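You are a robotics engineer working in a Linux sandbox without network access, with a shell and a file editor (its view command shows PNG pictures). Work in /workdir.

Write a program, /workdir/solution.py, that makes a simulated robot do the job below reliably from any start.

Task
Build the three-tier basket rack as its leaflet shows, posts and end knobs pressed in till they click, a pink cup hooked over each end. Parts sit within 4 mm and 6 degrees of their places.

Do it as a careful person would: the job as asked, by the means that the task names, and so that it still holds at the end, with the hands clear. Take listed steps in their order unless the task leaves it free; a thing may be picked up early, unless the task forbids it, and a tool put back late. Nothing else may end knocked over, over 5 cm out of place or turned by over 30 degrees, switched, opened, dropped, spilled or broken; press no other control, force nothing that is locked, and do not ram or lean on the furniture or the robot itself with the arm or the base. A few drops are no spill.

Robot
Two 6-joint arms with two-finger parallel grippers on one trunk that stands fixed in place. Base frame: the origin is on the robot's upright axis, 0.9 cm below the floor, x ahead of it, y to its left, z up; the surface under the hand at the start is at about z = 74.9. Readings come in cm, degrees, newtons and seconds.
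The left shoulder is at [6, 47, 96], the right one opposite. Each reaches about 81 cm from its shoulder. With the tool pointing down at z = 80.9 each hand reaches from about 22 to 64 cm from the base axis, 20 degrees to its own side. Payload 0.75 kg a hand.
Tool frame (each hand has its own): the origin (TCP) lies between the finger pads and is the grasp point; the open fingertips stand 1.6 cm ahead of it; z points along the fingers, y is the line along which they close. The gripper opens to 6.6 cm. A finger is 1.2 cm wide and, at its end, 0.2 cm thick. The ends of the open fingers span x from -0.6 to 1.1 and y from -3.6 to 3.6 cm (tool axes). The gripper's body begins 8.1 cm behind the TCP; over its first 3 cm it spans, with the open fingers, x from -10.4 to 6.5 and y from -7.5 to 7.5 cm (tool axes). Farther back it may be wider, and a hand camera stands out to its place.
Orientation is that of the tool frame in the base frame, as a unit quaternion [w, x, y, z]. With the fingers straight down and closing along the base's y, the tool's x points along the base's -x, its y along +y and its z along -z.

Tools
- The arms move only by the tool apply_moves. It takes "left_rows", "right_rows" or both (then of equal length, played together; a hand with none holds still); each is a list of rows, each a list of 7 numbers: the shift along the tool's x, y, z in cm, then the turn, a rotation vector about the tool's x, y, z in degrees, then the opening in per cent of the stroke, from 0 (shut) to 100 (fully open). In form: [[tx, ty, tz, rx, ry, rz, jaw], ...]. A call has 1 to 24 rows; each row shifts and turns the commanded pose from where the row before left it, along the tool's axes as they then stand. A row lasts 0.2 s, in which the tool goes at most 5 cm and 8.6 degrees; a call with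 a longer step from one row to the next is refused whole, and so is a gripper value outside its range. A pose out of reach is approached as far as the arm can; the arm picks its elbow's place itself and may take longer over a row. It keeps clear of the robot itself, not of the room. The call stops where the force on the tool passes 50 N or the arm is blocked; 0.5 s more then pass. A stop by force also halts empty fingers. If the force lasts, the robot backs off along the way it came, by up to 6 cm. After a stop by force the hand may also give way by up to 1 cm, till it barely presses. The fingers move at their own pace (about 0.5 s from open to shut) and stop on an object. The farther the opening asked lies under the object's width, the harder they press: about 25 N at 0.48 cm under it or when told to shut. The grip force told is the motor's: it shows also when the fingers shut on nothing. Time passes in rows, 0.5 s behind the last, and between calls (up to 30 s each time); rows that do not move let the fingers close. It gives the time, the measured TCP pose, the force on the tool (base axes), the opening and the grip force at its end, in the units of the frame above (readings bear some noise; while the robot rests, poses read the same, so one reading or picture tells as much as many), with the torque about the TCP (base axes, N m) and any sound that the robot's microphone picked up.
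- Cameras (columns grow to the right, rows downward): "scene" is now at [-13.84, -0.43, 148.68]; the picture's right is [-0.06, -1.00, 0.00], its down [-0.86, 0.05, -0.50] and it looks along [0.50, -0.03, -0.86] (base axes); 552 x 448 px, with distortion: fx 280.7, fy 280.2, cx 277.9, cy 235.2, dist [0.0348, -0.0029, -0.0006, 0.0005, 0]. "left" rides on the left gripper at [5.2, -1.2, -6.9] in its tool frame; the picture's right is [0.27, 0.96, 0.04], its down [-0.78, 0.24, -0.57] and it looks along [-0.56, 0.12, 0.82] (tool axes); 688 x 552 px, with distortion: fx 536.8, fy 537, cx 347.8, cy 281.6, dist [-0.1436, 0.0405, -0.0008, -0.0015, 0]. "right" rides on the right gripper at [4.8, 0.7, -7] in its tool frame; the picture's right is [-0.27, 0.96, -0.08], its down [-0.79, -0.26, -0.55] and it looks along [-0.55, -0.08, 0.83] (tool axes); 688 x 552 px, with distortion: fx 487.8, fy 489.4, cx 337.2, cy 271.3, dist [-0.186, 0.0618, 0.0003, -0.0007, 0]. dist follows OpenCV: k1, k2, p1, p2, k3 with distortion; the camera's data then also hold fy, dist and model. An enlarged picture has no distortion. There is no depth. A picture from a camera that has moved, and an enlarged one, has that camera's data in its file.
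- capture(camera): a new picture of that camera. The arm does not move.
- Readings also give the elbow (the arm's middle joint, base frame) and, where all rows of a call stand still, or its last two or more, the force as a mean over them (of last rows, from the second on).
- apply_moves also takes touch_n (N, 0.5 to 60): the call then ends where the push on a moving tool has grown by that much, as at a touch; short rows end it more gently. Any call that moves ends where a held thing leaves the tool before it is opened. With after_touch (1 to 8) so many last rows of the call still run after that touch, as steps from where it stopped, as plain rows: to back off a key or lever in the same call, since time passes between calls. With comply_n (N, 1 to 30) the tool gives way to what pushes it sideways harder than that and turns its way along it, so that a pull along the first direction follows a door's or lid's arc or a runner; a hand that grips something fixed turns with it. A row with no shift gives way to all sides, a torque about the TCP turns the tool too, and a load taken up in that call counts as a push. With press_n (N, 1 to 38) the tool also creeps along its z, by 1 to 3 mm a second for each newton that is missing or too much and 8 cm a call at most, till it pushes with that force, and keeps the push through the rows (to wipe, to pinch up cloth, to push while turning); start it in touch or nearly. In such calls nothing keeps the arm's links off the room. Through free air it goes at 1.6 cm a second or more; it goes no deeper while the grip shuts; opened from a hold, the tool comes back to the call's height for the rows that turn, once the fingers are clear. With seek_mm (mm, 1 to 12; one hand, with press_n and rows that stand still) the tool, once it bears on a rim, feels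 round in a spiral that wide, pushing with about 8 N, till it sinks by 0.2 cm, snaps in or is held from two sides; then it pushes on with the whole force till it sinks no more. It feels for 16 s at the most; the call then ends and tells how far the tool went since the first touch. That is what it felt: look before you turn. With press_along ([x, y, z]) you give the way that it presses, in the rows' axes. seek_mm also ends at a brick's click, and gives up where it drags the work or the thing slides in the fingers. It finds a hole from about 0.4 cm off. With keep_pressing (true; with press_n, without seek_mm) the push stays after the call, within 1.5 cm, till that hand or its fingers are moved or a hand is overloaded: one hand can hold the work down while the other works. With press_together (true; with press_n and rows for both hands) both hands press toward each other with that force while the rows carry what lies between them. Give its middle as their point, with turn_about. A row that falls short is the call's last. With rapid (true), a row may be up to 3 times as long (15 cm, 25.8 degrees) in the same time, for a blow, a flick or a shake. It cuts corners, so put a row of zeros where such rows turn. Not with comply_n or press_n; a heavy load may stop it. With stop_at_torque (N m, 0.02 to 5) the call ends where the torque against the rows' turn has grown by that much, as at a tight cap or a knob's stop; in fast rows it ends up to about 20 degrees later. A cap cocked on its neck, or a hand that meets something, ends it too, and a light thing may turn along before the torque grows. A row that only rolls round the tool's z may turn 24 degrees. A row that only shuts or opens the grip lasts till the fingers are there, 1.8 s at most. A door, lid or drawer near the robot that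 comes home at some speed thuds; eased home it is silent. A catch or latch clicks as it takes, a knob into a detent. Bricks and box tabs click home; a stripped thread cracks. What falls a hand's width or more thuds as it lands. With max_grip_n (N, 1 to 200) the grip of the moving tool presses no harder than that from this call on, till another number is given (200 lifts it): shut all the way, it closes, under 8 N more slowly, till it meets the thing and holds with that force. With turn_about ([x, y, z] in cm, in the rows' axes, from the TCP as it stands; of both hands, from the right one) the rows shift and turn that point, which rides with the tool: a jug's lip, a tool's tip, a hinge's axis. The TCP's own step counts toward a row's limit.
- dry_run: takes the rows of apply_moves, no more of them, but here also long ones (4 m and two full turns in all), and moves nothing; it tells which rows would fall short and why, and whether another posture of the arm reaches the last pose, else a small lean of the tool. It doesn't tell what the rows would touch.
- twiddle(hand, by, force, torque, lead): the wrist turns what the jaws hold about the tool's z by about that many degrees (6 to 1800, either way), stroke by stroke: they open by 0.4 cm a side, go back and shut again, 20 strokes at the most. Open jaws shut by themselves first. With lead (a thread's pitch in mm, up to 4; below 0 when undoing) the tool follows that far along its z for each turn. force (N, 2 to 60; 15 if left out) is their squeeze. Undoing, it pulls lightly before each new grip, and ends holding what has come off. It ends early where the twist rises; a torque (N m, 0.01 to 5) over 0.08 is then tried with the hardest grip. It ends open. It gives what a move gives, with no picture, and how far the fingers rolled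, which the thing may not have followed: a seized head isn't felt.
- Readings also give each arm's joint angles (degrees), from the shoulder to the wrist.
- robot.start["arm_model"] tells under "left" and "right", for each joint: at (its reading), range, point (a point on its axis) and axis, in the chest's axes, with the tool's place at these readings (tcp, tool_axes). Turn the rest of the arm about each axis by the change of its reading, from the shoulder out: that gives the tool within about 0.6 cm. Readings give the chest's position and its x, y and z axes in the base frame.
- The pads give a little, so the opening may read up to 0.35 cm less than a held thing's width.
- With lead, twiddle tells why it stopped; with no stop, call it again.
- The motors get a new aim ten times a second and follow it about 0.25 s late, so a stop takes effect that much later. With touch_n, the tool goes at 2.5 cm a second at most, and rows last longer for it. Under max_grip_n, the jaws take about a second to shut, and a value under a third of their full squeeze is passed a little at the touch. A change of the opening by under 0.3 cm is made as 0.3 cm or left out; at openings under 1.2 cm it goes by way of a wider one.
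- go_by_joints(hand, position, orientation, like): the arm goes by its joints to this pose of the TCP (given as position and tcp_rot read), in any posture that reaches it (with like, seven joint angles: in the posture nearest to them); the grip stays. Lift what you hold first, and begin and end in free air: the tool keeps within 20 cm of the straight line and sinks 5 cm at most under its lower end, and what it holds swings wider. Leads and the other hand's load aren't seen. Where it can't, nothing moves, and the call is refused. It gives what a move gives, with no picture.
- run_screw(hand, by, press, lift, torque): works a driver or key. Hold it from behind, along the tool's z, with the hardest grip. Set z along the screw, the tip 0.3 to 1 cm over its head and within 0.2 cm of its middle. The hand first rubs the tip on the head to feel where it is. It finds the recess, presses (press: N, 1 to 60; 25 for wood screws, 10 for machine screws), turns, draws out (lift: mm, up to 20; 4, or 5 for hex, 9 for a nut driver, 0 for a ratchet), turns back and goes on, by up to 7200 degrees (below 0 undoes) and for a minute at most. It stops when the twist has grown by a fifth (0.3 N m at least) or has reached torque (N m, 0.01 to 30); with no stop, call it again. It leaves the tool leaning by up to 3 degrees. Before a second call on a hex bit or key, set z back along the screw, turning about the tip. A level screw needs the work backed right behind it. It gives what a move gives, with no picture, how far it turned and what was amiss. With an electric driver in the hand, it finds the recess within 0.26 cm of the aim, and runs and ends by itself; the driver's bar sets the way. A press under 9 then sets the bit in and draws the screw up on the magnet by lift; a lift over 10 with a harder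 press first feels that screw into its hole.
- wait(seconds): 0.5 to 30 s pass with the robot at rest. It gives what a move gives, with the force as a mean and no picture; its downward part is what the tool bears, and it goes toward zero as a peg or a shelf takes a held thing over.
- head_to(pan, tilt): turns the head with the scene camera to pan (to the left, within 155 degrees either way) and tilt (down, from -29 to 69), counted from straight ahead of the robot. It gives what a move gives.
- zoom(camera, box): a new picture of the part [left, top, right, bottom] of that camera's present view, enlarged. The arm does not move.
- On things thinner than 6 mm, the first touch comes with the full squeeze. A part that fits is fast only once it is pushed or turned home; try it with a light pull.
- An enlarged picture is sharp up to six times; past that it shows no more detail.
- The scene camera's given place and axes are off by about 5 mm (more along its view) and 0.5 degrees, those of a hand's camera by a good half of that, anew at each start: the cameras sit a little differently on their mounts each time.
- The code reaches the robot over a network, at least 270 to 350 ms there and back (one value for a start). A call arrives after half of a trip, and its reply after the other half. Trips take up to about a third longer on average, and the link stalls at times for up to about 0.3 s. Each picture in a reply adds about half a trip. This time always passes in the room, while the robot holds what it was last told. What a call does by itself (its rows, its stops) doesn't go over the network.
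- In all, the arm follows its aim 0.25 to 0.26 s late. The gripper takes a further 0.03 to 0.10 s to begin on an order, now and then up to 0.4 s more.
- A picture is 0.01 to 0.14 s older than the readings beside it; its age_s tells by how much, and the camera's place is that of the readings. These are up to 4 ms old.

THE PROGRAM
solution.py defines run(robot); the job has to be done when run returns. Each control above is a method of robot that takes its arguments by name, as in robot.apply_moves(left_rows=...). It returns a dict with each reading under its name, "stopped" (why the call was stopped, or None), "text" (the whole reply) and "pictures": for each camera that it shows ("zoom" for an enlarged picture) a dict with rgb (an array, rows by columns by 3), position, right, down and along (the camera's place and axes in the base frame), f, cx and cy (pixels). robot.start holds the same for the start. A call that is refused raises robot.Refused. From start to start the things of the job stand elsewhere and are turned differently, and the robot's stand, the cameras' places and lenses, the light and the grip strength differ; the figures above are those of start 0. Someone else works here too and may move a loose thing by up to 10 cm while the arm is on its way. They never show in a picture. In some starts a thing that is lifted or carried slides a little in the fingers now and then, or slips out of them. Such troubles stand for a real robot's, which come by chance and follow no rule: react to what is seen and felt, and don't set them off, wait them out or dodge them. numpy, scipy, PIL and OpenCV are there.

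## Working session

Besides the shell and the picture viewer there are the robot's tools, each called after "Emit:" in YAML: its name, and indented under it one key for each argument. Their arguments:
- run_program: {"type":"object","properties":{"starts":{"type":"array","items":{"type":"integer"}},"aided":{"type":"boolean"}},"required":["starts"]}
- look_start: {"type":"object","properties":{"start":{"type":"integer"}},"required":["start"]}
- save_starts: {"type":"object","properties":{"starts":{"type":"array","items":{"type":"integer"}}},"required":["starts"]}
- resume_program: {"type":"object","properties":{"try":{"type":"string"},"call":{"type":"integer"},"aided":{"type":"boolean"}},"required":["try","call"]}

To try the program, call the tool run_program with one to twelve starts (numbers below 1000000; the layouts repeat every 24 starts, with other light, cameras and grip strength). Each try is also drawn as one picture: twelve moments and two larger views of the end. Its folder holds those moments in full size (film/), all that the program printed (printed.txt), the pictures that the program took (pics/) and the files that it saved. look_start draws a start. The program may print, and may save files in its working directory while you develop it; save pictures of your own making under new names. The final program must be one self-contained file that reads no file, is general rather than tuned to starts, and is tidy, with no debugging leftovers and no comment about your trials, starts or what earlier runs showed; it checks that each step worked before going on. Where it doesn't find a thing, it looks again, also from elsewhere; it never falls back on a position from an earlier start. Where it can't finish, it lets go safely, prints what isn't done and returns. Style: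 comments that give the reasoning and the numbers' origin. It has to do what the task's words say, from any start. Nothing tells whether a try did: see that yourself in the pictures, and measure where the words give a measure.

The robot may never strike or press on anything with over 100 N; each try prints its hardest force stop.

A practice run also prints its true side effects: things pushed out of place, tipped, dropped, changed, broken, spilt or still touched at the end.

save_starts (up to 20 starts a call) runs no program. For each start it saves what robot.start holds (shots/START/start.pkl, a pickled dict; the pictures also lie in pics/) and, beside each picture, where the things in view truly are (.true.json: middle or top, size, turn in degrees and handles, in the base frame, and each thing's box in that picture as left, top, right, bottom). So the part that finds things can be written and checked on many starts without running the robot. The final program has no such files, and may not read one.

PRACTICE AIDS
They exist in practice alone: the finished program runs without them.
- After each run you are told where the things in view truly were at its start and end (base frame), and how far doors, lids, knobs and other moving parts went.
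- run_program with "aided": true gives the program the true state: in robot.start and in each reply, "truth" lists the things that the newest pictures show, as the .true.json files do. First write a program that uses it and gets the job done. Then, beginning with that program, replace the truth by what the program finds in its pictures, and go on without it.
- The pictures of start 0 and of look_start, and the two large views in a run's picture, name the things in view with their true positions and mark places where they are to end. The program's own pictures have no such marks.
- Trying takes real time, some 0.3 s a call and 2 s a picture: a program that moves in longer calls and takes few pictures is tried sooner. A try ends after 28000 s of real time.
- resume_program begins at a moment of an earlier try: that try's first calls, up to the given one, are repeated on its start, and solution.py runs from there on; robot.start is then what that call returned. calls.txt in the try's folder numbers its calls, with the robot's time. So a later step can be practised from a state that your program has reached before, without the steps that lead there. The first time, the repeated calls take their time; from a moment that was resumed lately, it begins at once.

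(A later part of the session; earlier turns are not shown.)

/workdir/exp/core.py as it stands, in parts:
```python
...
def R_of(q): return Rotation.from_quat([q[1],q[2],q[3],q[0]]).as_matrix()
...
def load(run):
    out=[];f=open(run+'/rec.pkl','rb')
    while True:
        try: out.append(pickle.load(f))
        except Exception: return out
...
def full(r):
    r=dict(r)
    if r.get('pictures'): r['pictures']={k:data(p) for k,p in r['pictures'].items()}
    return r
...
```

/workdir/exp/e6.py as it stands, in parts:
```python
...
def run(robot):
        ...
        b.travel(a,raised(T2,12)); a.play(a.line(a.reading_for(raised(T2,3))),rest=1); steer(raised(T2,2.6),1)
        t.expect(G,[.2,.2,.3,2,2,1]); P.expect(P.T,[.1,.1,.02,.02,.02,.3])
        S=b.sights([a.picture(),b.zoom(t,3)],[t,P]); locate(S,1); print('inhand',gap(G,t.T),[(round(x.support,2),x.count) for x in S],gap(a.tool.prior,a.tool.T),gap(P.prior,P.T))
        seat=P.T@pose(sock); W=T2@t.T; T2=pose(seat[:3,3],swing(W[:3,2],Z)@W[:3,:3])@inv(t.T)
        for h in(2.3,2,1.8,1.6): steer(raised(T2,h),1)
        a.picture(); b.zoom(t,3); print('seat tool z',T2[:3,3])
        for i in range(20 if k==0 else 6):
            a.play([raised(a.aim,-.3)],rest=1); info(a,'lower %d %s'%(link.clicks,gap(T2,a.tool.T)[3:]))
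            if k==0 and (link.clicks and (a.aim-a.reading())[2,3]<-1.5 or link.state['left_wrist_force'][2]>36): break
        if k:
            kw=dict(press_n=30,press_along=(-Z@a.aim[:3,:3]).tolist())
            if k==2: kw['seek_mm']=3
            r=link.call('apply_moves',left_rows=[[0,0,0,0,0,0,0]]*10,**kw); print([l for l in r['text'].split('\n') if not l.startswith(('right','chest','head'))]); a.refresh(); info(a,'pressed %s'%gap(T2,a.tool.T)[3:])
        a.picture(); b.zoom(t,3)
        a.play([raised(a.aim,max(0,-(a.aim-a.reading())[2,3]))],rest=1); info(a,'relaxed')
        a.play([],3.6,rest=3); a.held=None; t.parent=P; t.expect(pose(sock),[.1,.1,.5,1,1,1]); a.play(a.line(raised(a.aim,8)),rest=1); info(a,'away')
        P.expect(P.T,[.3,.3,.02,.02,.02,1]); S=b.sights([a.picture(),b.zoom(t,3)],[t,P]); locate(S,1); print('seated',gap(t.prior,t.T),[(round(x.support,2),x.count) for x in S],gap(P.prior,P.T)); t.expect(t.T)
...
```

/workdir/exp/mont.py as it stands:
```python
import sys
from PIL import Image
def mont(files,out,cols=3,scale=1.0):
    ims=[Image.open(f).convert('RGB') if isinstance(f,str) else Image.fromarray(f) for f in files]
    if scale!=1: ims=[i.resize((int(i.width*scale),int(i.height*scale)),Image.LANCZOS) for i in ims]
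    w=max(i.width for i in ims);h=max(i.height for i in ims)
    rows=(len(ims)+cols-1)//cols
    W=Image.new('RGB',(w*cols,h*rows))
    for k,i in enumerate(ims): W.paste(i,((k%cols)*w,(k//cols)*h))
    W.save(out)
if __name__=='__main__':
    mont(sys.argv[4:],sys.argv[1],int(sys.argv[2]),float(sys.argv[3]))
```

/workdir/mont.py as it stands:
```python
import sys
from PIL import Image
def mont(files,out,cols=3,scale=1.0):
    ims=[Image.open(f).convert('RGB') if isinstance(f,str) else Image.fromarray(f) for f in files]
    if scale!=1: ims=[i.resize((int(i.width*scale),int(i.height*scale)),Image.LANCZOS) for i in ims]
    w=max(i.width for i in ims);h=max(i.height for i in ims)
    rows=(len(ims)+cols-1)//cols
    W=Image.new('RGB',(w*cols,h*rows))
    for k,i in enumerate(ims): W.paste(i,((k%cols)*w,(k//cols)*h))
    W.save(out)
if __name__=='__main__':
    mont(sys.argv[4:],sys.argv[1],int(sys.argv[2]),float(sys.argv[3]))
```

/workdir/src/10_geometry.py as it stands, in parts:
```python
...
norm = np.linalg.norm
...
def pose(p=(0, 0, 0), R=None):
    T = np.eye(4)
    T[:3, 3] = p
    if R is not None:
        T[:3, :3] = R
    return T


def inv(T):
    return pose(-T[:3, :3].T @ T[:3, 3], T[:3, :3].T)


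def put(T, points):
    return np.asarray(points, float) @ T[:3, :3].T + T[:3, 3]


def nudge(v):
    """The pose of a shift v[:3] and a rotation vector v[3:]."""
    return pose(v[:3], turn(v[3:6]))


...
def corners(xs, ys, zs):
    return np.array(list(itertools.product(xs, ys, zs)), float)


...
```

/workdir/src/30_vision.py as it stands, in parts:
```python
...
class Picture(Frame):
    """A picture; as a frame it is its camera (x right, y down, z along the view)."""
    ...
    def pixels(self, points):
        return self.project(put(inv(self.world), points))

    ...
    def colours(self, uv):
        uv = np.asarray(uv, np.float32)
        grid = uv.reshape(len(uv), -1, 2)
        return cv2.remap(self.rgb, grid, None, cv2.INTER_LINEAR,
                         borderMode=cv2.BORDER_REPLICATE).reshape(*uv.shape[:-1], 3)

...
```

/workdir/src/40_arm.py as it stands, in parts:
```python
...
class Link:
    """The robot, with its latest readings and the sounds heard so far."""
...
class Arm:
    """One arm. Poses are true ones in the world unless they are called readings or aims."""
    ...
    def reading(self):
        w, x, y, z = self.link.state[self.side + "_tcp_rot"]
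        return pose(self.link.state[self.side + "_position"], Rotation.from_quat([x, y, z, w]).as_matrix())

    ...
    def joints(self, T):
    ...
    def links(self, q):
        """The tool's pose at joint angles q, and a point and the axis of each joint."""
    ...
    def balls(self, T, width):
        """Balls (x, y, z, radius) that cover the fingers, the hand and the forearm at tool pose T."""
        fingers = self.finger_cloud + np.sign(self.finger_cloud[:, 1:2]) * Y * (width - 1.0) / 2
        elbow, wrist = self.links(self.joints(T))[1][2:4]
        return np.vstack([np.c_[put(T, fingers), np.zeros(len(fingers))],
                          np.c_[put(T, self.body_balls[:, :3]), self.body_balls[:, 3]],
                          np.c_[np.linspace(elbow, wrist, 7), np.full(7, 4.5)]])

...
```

View /workdir/pics/m.png

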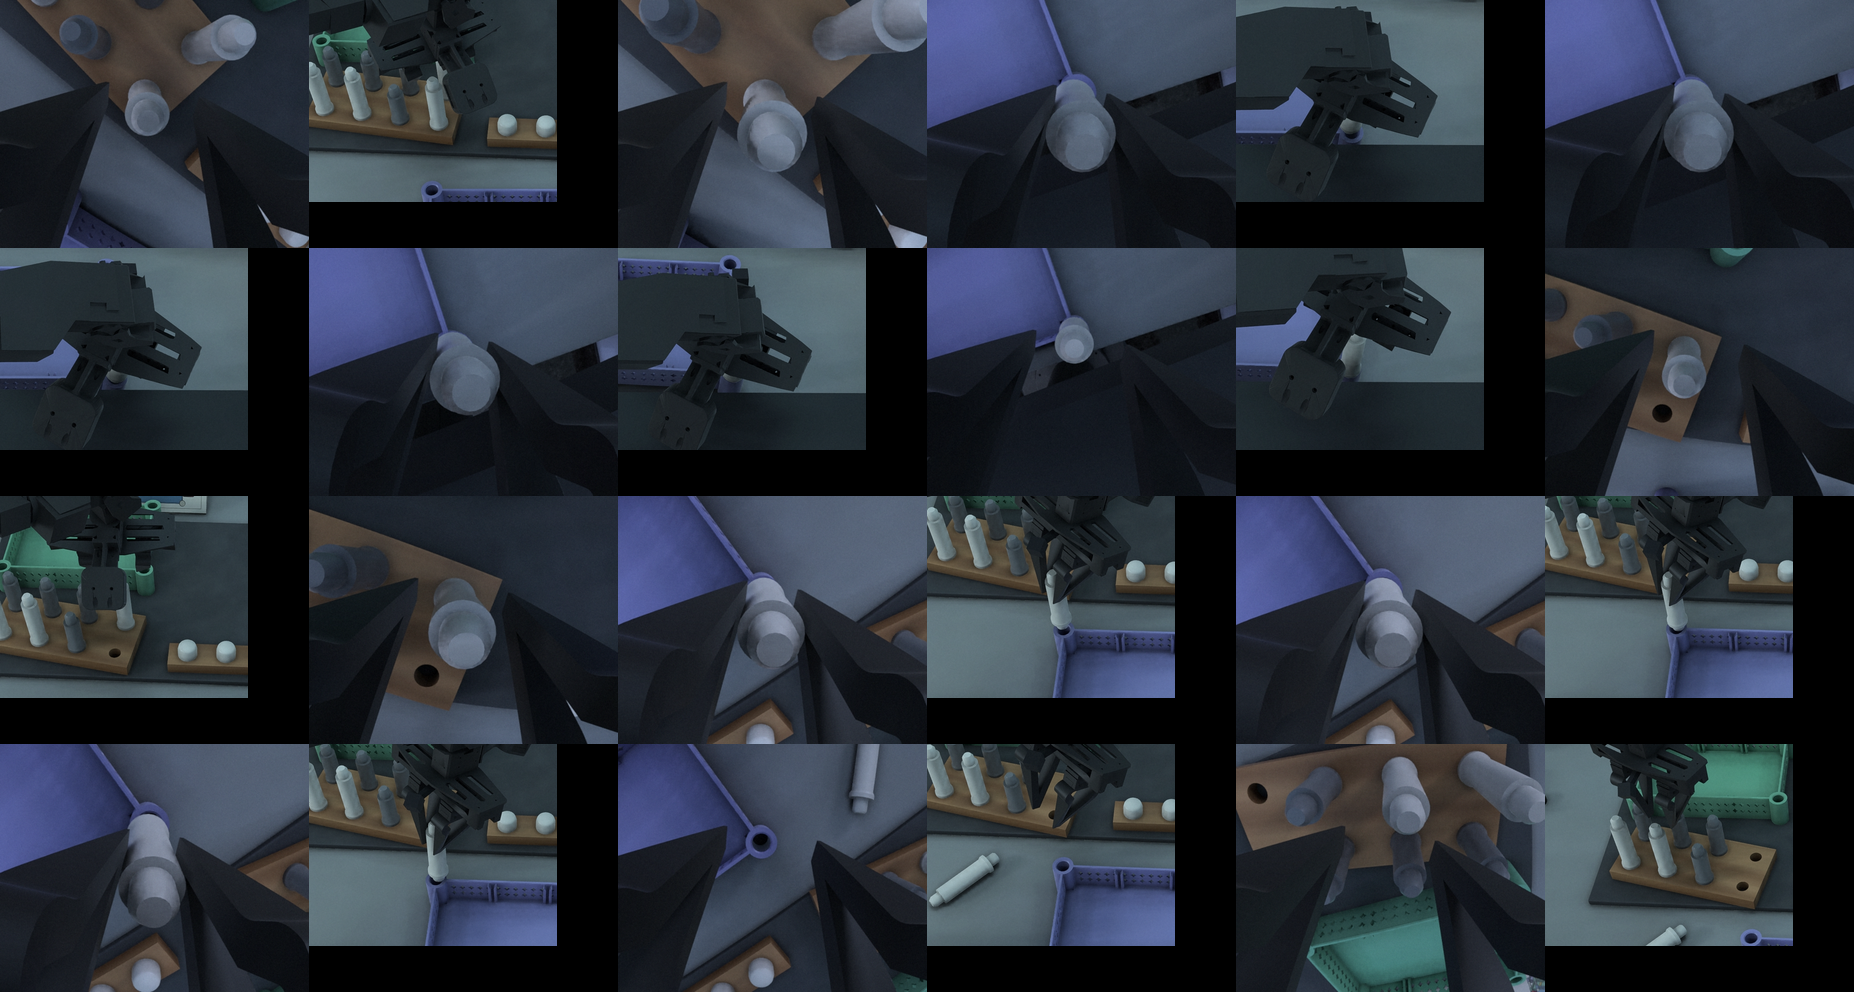

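```bash
cd /workdir && cat > exp/t12.py <<'EOF'
from core import *
L=load('runs/012_start2')
std=set(L[1][2].keys())|{"left joints allow a turn about the tool's z of","right joints allow a turn about the tool's z of",'left_mean force','right_mean force'}
for i,(n,kw,r) in enumerate(L):
    if n!='apply_moves': continue
    ex={k:v for k,v in r.items() if k not in std}
    lines=[l for l in r['text'].split('\n') if l.split(':')[0] not in std]
    if ex or lines: print(i,r['time'],ex,lines)
class FakeRobot:
    def __init__(s,st): s.start=st
link=Link(FakeRobot(full(L[0][2]))); a=Arm(link,'left'); aim=a.aim
for n,kw,r in L[1:]:
    if n=='go_by_joints' and kw['hand']=='left': aim=pose(kw['position'],R_of(kw['orientation']))
    if n=='apply_moves' and 'left_rows' in kw:
        q0=a.joints(a.reading()); qa=a.joints(aim)
        for row in kw['left_rows']: aim=aim@nudge(np.array(row))
        link.state=r; q=a.joints(a.reading())
        if 198<r['time']<236 or 280<r['time']<294: print(r['time'],'daim',a.joints(aim)-qa,'dq',q-q0,'lead',a.joints(aim)-q)
EOF
python3 exp/t12.py
```

```text
135 243.2 {'heard': 'snap'} ['heard: snap']
137 245.5 {'left hand out of reach, approached as far as the arm can': "row 1 (row 1: the arm would meet the robot's body; short by 0.3 cm and 0.0 degrees)"} ["left hand out of reach, approached as far as the arm can: row 1 (row 1: the arm would meet the robot's body; short by 0.3 cm and 0.0 degrees)"]
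138 246.6 {'left hand out of reach, approached as far as the arm can': "row 1 (row 1: the arm would meet the robot's body; short by 0.3 cm and 0.0 degrees)"} ["left hand out of reach, approached as far as the arm can: row 1 (row 1: the arm would meet the robot's body; short by 0.3 cm and 0.0 degrees)"]
139 247.7 {'left hand out of reach, approached as far as the arm can': "row 1 (row 1: the arm would meet the robot's body; short by 0.3 cm and 0.0 degrees)"} ["left hand out of reach, approached as far as the arm can: row 1 (row 1: the arm would meet the robot's body; short by 0.3 cm and 0.0 degrees)"]
140 248.7 {'left hand out of reach, approached as far as the arm can': "row 1 (row 1: the arm would meet the robot's body; short by 0.3 cm and 0.0 degrees)"} ["left hand out of reach, approached as far as the arm can: row 1 (row 1: the arm would meet the robot's body; short by 0.3 cm and 0.0 degrees)"]
214 365.3 {'the left tool went since the first touch': [0.38, -0.19, -0.07]} ['the left tool went since the first touch: [0.38, -0.19, -0.07]']
199.1 daim [ 0.05  0.04 -0.17  0.4  -0.04 -0.46] dq [ 0.03  0.19  0.06  0.54 -0.02 -0.37] lead [ 0.07 -0.33 -0.62  0.2   0.33 -0.39]
201.8 daim [-0.2   0.46  1.66  0.25 -2.28 -1.3 ] dq [-0.04  0.43  1.26  0.5  -2.03 -1.69] lead [-0.09 -0.3  -0.21 -0.05  0.08  0.01]
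203.6 daim [-0.15  2.54  1.88  0.47 -3.95 -1.22] dq [-0.17  2.75  1.58  0.51 -3.64 -1.32] lead [-0.07 -0.51  0.09 -0.09 -0.24  0.1 ]
204.9 daim [ 0.02 -0.16  0.2  -0.04 -0.28  0.11] dq [-0.04 -0.04  0.29  0.13 -0.4   0.03] lead [-0.02 -0.63 -0.   -0.25 -0.12  0.18]
207.1 daim [0. 0. 0. 0. 0. 0.] dq [-0.01  0.02 -0.03  0.02  0.04 -0.15] lead [-0.01 -0.64  0.03 -0.28 -0.16  0.33]
209.9 daim [  0.06  -7.23 -11.77  -2.28  18.42   7.15] dq [  0.01  -5.15 -10.83  -2.47  17.87   7.12] lead [ 0.04 -2.72 -0.92 -0.08  0.39  0.37]
213.4 daim [-34.18   2.13  -6.48  -4.11  -3.68  25.83] dq [-34.03   1.43  -5.54  -4.25  -3.84  26.  ] lead [-0.11 -2.03 -1.85  0.05  0.56  0.19]
215.3 daim [ -0.02   3.27  11.52   1.56 -14.19  -4.45] dq [ -0.13   1.28  10.52   1.72 -13.92  -4.67] lead [-0.   -0.03 -0.86 -0.11  0.28  0.41]
216.5 daim [-0.    0.23 -0.55 -0.03 -0.27  0.22] dq [-0.02  0.26  0.05  0.15 -0.35  0.03] lead [ 0.02 -0.07 -1.46 -0.29  0.37  0.59]
219.6 daim [-0.14  0.34 -0.31  0.31 -0.36 -0.26] dq [-0.04  0.49 -0.53  0.05 -0.22  0.05] lead [-0.08 -0.21 -1.24 -0.03  0.23  0.28]
220.8 daim [-0.1   0.04  0.47  0.34 -0.55 -0.47] dq [-0.01  0.3  -0.17  0.01 -0.13  0.06] lead [-0.17 -0.47 -0.6   0.31 -0.18 -0.25]
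222.0 daim [-0.09 -0.11  0.78  0.39 -0.68 -0.64] dq [-0.17  0.03  0.71  0.54 -0.92 -0.9 ] lead [-0.09 -0.61 -0.54  0.16  0.05  0.01]
223.3 daim [ 0.08  0.    0.19 -0.12 -0.03  0.17] dq [-0.   -0.09  0.62  0.11 -0.52 -0.08] lead [-0.01 -0.51 -0.96 -0.07  0.55  0.26]
225.7 daim [ 0.    0.2   0.22  0.09 -0.4  -0.18] dq [ 0.01  0.02  0.42  0.06 -0.48 -0.31] lead [-0.02 -0.33 -1.16 -0.04  0.63  0.4 ]
226.9 daim [ 0.    0.21  0.22  0.09 -0.39 -0.18] dq [ 0.03  0.07 -0.1  -0.05 -0.09  0.04] lead [-0.05 -0.19 -0.84  0.1   0.33  0.18]
228.2 daim [ 0.    0.21  0.21  0.09 -0.39 -0.18] dq [-0.   -0.    0.39  0.19 -0.6  -0.33] lead [-0.05  0.02 -1.01  0.01  0.54  0.34]
229.4 daim [ 0.    0.21  0.2   0.1  -0.39 -0.18] dq [ 0.02  0.13  0.28  0.09 -0.39 -0.16] lead [-0.06  0.11 -1.09  0.01  0.54  0.32]
230.7 daim [ 0.    0.22  0.19  0.1  -0.39 -0.18] dq [-0.01  0.28 -0.    0.07 -0.26 -0.13] lead [-0.06  0.04 -0.89  0.04  0.41  0.27]
232.0 daim [ 0.    0.22  0.19  0.1  -0.38 -0.18] dq [-0.03  0.24  0.15  0.1  -0.36 -0.21] lead [-0.02  0.02 -0.86  0.04  0.39  0.3 ]
233.2 daim [ 0.    0.23  0.18  0.1  -0.38 -0.18] dq [ 0.01  0.1   0.1   0.14 -0.32 -0.15] lead [-0.03  0.15 -0.78 -0.01  0.33  0.27]
234.5 daim [ 0.    0.23  0.17  0.1  -0.38 -0.18] dq [-0.02  0.05  0.04  0.33 -0.42 -0.01] lead [-0.01  0.33 -0.65 -0.25  0.38  0.1 ]
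235.7 daim [ 0.    0.24  0.16  0.1  -0.37 -0.18] dq [-0.01  0.05 -0.13 -0.01  0.17  0.15] lead [-0.    0.51 -0.35 -0.14 -0.16 -0.22]
280.8 daim [  -7.81    0.3    -3.17  -14.26   37.8  -139.2 ] dq [  -7.58    0.44   -3.72  -14.15   38.03 -138.71] lead [-0.2  -2.97 -0.22 -0.16 -0.05 -0.26]
282.6 daim [  0.01   3.22  11.58   0.03 -14.8    0.19] dq [ -0.08   0.57  11.35  -0.02 -14.62  -0.22] lead [-0.11 -0.32  0.01 -0.12 -0.24  0.15]
283.9 daim [-0.11 -0.07  0.34 -0.12 -0.82  0.16] dq [-0.07  0.18  0.29 -0.08 -0.8   0.24] lead [-0.14 -0.57  0.06 -0.16 -0.26  0.07]
286.5 daim [-0.12  0.23 -0.28  0.04  0.18 -0.19] dq [-0.09 -0.07  0.11 -0.08 -0.19 -0.08] lead [-0.17 -0.27 -0.33 -0.04  0.11 -0.04]
287.7 daim [-0.03  0.49 -0.15  0.12 -0.05 -0.1 ] dq [-0.03  0.79 -0.04  0.1   0.08 -0.01] lead [-0.18 -0.57 -0.44 -0.02 -0.02 -0.14]
289.0 daim [-0.   -0.15  0.03  0.02 -0.42 -0.1 ] dq [-0.07 -0.01  0.04  0.03 -0.13 -0.08] lead [-0.11 -0.7  -0.45 -0.02 -0.32 -0.15]
290.2 daim [ 0.07 -0.01  0.15 -0.01 -0.58 -0.02] dq [ 0.    0.06 -0.2   0.01 -0.9   0.05] lead [-0.04 -0.77 -0.1  -0.04  0.   -0.22]
292.6 daim [ 0.    0.2   0.23 -0.   -0.43 -0.01] dq [ 0.01  0.04  0.14 -0.05 -0.34  0.01] lead [-0.05 -0.62 -0.02  0.01 -0.08 -0.25]
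293.8 daim [ 0.    0.2   0.22 -0.   -0.42 -0.01] dq [-0.02 -0.08  0.14  0.04 -0.17 -0.03] lead [-0.03 -0.35  0.07 -0.04 -0.34 -0.23]
```

```bash
cd /workdir
cat > exp/t13.py <<'EOF'
from core import *
L=load('runs/012_start2')
class FakeRobot:
    def __init__(s,st): s.start=st
link=Link(FakeRobot(full(L[0][2]))); a=Arm(link,'left'); aim=a.aim; D=[]
def boxd(B):
    d=np.maximum(np.c_[B[:,0]-17.3,B[:,2]-83.3],0); d=norm(d,axis=1)-B[:,3]; k=d.argmin(); return d[k].round(2),put(inv(aim),B[k,:3]),B[k,3]
for n,kw,r in L[1:]:
    if n=='go_by_joints' and kw['hand']=='left': aim=pose(kw['position'],R_of(kw['orientation']))
    if n=='apply_moves' and 'left_rows' in kw:
        for row in kw['left_rows']: aim=aim@nudge(np.array(row))
        link.state=r; q=a.joints(a.reading()); t=r['time']
        if 243<t<247: print(t,boxd(a.balls(aim,2)),boxd(a.balls(aim,6.6)),aim[:3].round(2).tolist())
        if t<245 or 257<t<300 or 310<t<349:
            T,P,A=a.links(q); J=np.c_[np.cross(A,(T[:3,3]-P)/100),A]
            D.append((t,J,a.joints(aim)-q,np.r_[r['left_wrist_force'],r['left_torque']]))
for w in(0,.01,.03,.06,.1,.3,1):
    M=[];y=[]
    for t,J,lead,W in D:
        S=np.r_[1,1,1,w,w,w]; B=J*S
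        Pi=S[:,None]*np.linalg.solve(B.T@B+1e-3*np.eye(6),B.T); M.append((Pi*lead)[:3]); y.append(-W[:3])
    M=np.vstack(M);y=np.concatenate(y); k=np.linalg.lstsq(M,y,rcond=None)[0]; print(w,k*57.3,np.std(M@k-y),y.std())
EOF
python3 exp/t13.py
```

```text
243.2 (np.float64(0.87), array([-1.03,  2.37, -1.4 ]), np.float64(0.0)) (np.float64(0.1), array([-0.78,  4.36, -0.69]), np.float64(0.0)) [[0.78, -0.52, 0.34, 20.52], [-0.47, -0.85, -0.22, -10.23], [0.4, 0.02, -0.91, 82.93]]
244.5 (np.float64(0.73), array([-1.03,  2.37, -1.4 ]), np.float64(0.0)) (np.float64(0.03), array([-0.93,  4.1 , -1.1 ]), np.float64(0.0)) [[0.78, -0.52, 0.34, 20.52], [-0.47, -0.85, -0.22, -10.23], [0.4, 0.02, -0.91, 82.63]]
245.5 (np.float64(0.5), array([-1.25,  2.41, -2.  ]), np.float64(0.0)) (np.float64(0.0), array([-1.03,  4.13, -1.4 ]), np.float64(0.0)) [[0.78, -0.52, 0.34, 20.52], [-0.47, -0.85, -0.22, -10.23], [0.4, 0.02, -0.91, 82.33]]
246.6 (np.float64(0.32), array([-1.25,  2.41, -2.  ]), np.float64(0.0)) (np.float64(0.0), array([-1.03,  4.13, -1.4 ]), np.float64(0.0)) [[0.78, -0.52, 0.34, 20.52], [-0.47, -0.85, -0.22, -10.23], [0.4, 0.02, -0.91, 82.03]]
0 [ 75.36 102.25 217.26 361.76  78.82   0.  ] 6.0331599367709465 7.009306115064268
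0.01 [ 30.61 103.27 212.74 377.93  91.29 516.73] 6.005574979359696 7.009306115064268
0.03 [ 10.92 106.05 185.8  402.08 187.05 111.48] 5.891966310260301 7.009306115064268
0.06 [ 111.87   89.25  115.51 -499.59  279.44  -24.59] 5.767979154300567 7.009306115064268
0.1 [  -13.44    77.5     71.18 -1386.03   194.9     -9.4 ] 5.456293169015611 7.009306115064268
0.3 [ -47.71   69.19   54.31 -730.85  108.77   11.44] 5.529336670880249 7.009306115064268
1 [ -45.9    67.62   52.65 -666.32   99.05   11.35] 5.544499319579809 7.009306115064268
```

```bash
cd /workdir
cat > exp/t14.py <<'EOF'
from core import *
import colorsys,collections
D=collections.defaultdict(list)
for d in sorted(glob.glob('shots/*'),key=lambda d:int(d[6:])):
    st=pickle.load(open(d+'/start.pkl','rb')); p=Picture(st['pictures']['scene']); tr=json.load(open(glob.glob(d+'/pics/*scene.true.json')[0]))['things']
    z=[t for t in tr if 'purple' in t['name']][0]['foot_top_z'][0]
    grey=np.median(p.colours(p.pixels(corners(range(24,34),range(-30,30,2),[z-1]))),0); D['table'].append(grey)
    for t in tr:
        c=np.array(t['centre']); n=t['name']
        pts=c+corners((-3,0,3),(-3,0,3),[0])*(1 if 'basket' in n else .3 if 'cup' in n else 0)+(1.4*Z if 'div' in n else 0)
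        col=p.colours(p.pixels(pts)); col=col[np.argsort(np.ptp(col,axis=1))[-3]]/grey
        if col.max()<.5: continue
        h,s,v=colorsys.rgb_to_hsv(*col); D[n].append([(h*360-10)%360+10,s,v,s*v])
for n,v in D.items(): print(n,len(v),*[np.percentile(c,[0,10,50,90,100]) for c in np.array(v).T])
s=pickle.load(open('runs/005_start1/survey.pkl','rb')); print(type(s),[ (type(x),list(x.keys())[:8] if isinstance(x,dict) else x) for x in s][:6])
EOF
python3 exp/t14.py
```

```text
table 27 [ 71.39  73.82  90.26 107.32 119.13] [ 76.53  84.37 103.75 122.03 149.01] [ 83.44  93.83 106.92 132.15 152.31]
purple rack basket 27 [234.9  238.81 247.6  255.5  258.3 ] [0.22 0.29 0.32 0.36 0.38] [1.43 1.52 1.7  2.05 2.17] [0.34 0.46 0.56 0.69 0.75]
green rack basket 20 [137.7  147.96 155.67 163.81 171.13] [0.29 0.29 0.34 0.41 0.46] [0.62 0.89 1.25 1.6  1.84] [0.24 0.28 0.41 0.66 0.69]
blue rack basket 21 [202.61 207.5  213.27 219.04 220.42] [0.31 0.39 0.47 0.53 0.55] [0.76 0.94 1.56 1.99 2.06] [0.36 0.47 0.72 0.96 1.09]
yellow divider 104 [33.39 37.23 39.91 43.8  46.27] [0.4  0.58 0.71 0.82 0.91] [0.54 0.83 1.07 1.39 1.63] [0.39 0.54 0.76 1.01 1.21]
pink hanging cup 54 [336.1  342.95 349.82 354.04 358.03] [0.36 0.42 0.47 0.51 0.58] [0.84 0.98 1.35 1.78 2.01] [0.41 0.49 0.61 0.82 0.92]
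long white post 76 [ 10.71  14.69  26.95 362.79 369.16] [0.03 0.06 0.12 0.21 0.48] [0.54 0.97 1.37 1.79 2.12] [0.03 0.07 0.18 0.31 0.56]
short grey post 52 [ 10.6   18.32 257.76 348.85 368.08] [0.02 0.04 0.1  0.29 0.46] [0.52 0.61 0.78 1.18 1.59] [0.01 0.03 0.08 0.34 0.56]
white end knob 54 [ 10.64  12.09  29.54 362.24 369.42] [0.01 0.04 0.1  0.26 0.43] [0.92 1.16 1.51 2.01 2.15] [0.01 0.06 0.17 0.37 0.59]
<class 'list'> [(<class 'dict'>, ['stopped', 'text', 'taken', 'truth', 'pictures']), (<class 'dict'>, ['stopped', 'text', '5.06 times; it has an f, cx and cy of its own', 'truth', 'pictures']), (<class 'dict'>, ['stopped', 'text', '1.86 times; it has an f, cx and cy of its own', 'truth', 'pictures']), (<class 'dict'>, ['stopped', 'text', '3.28 times; it has an f, cx and cy of its own', 'truth', 'pictures']), (<class 'dict'>, ['stopped', 'text', '3.29 times; it has an f, cx and cy of its own', 'truth', 'pictures'])]
```

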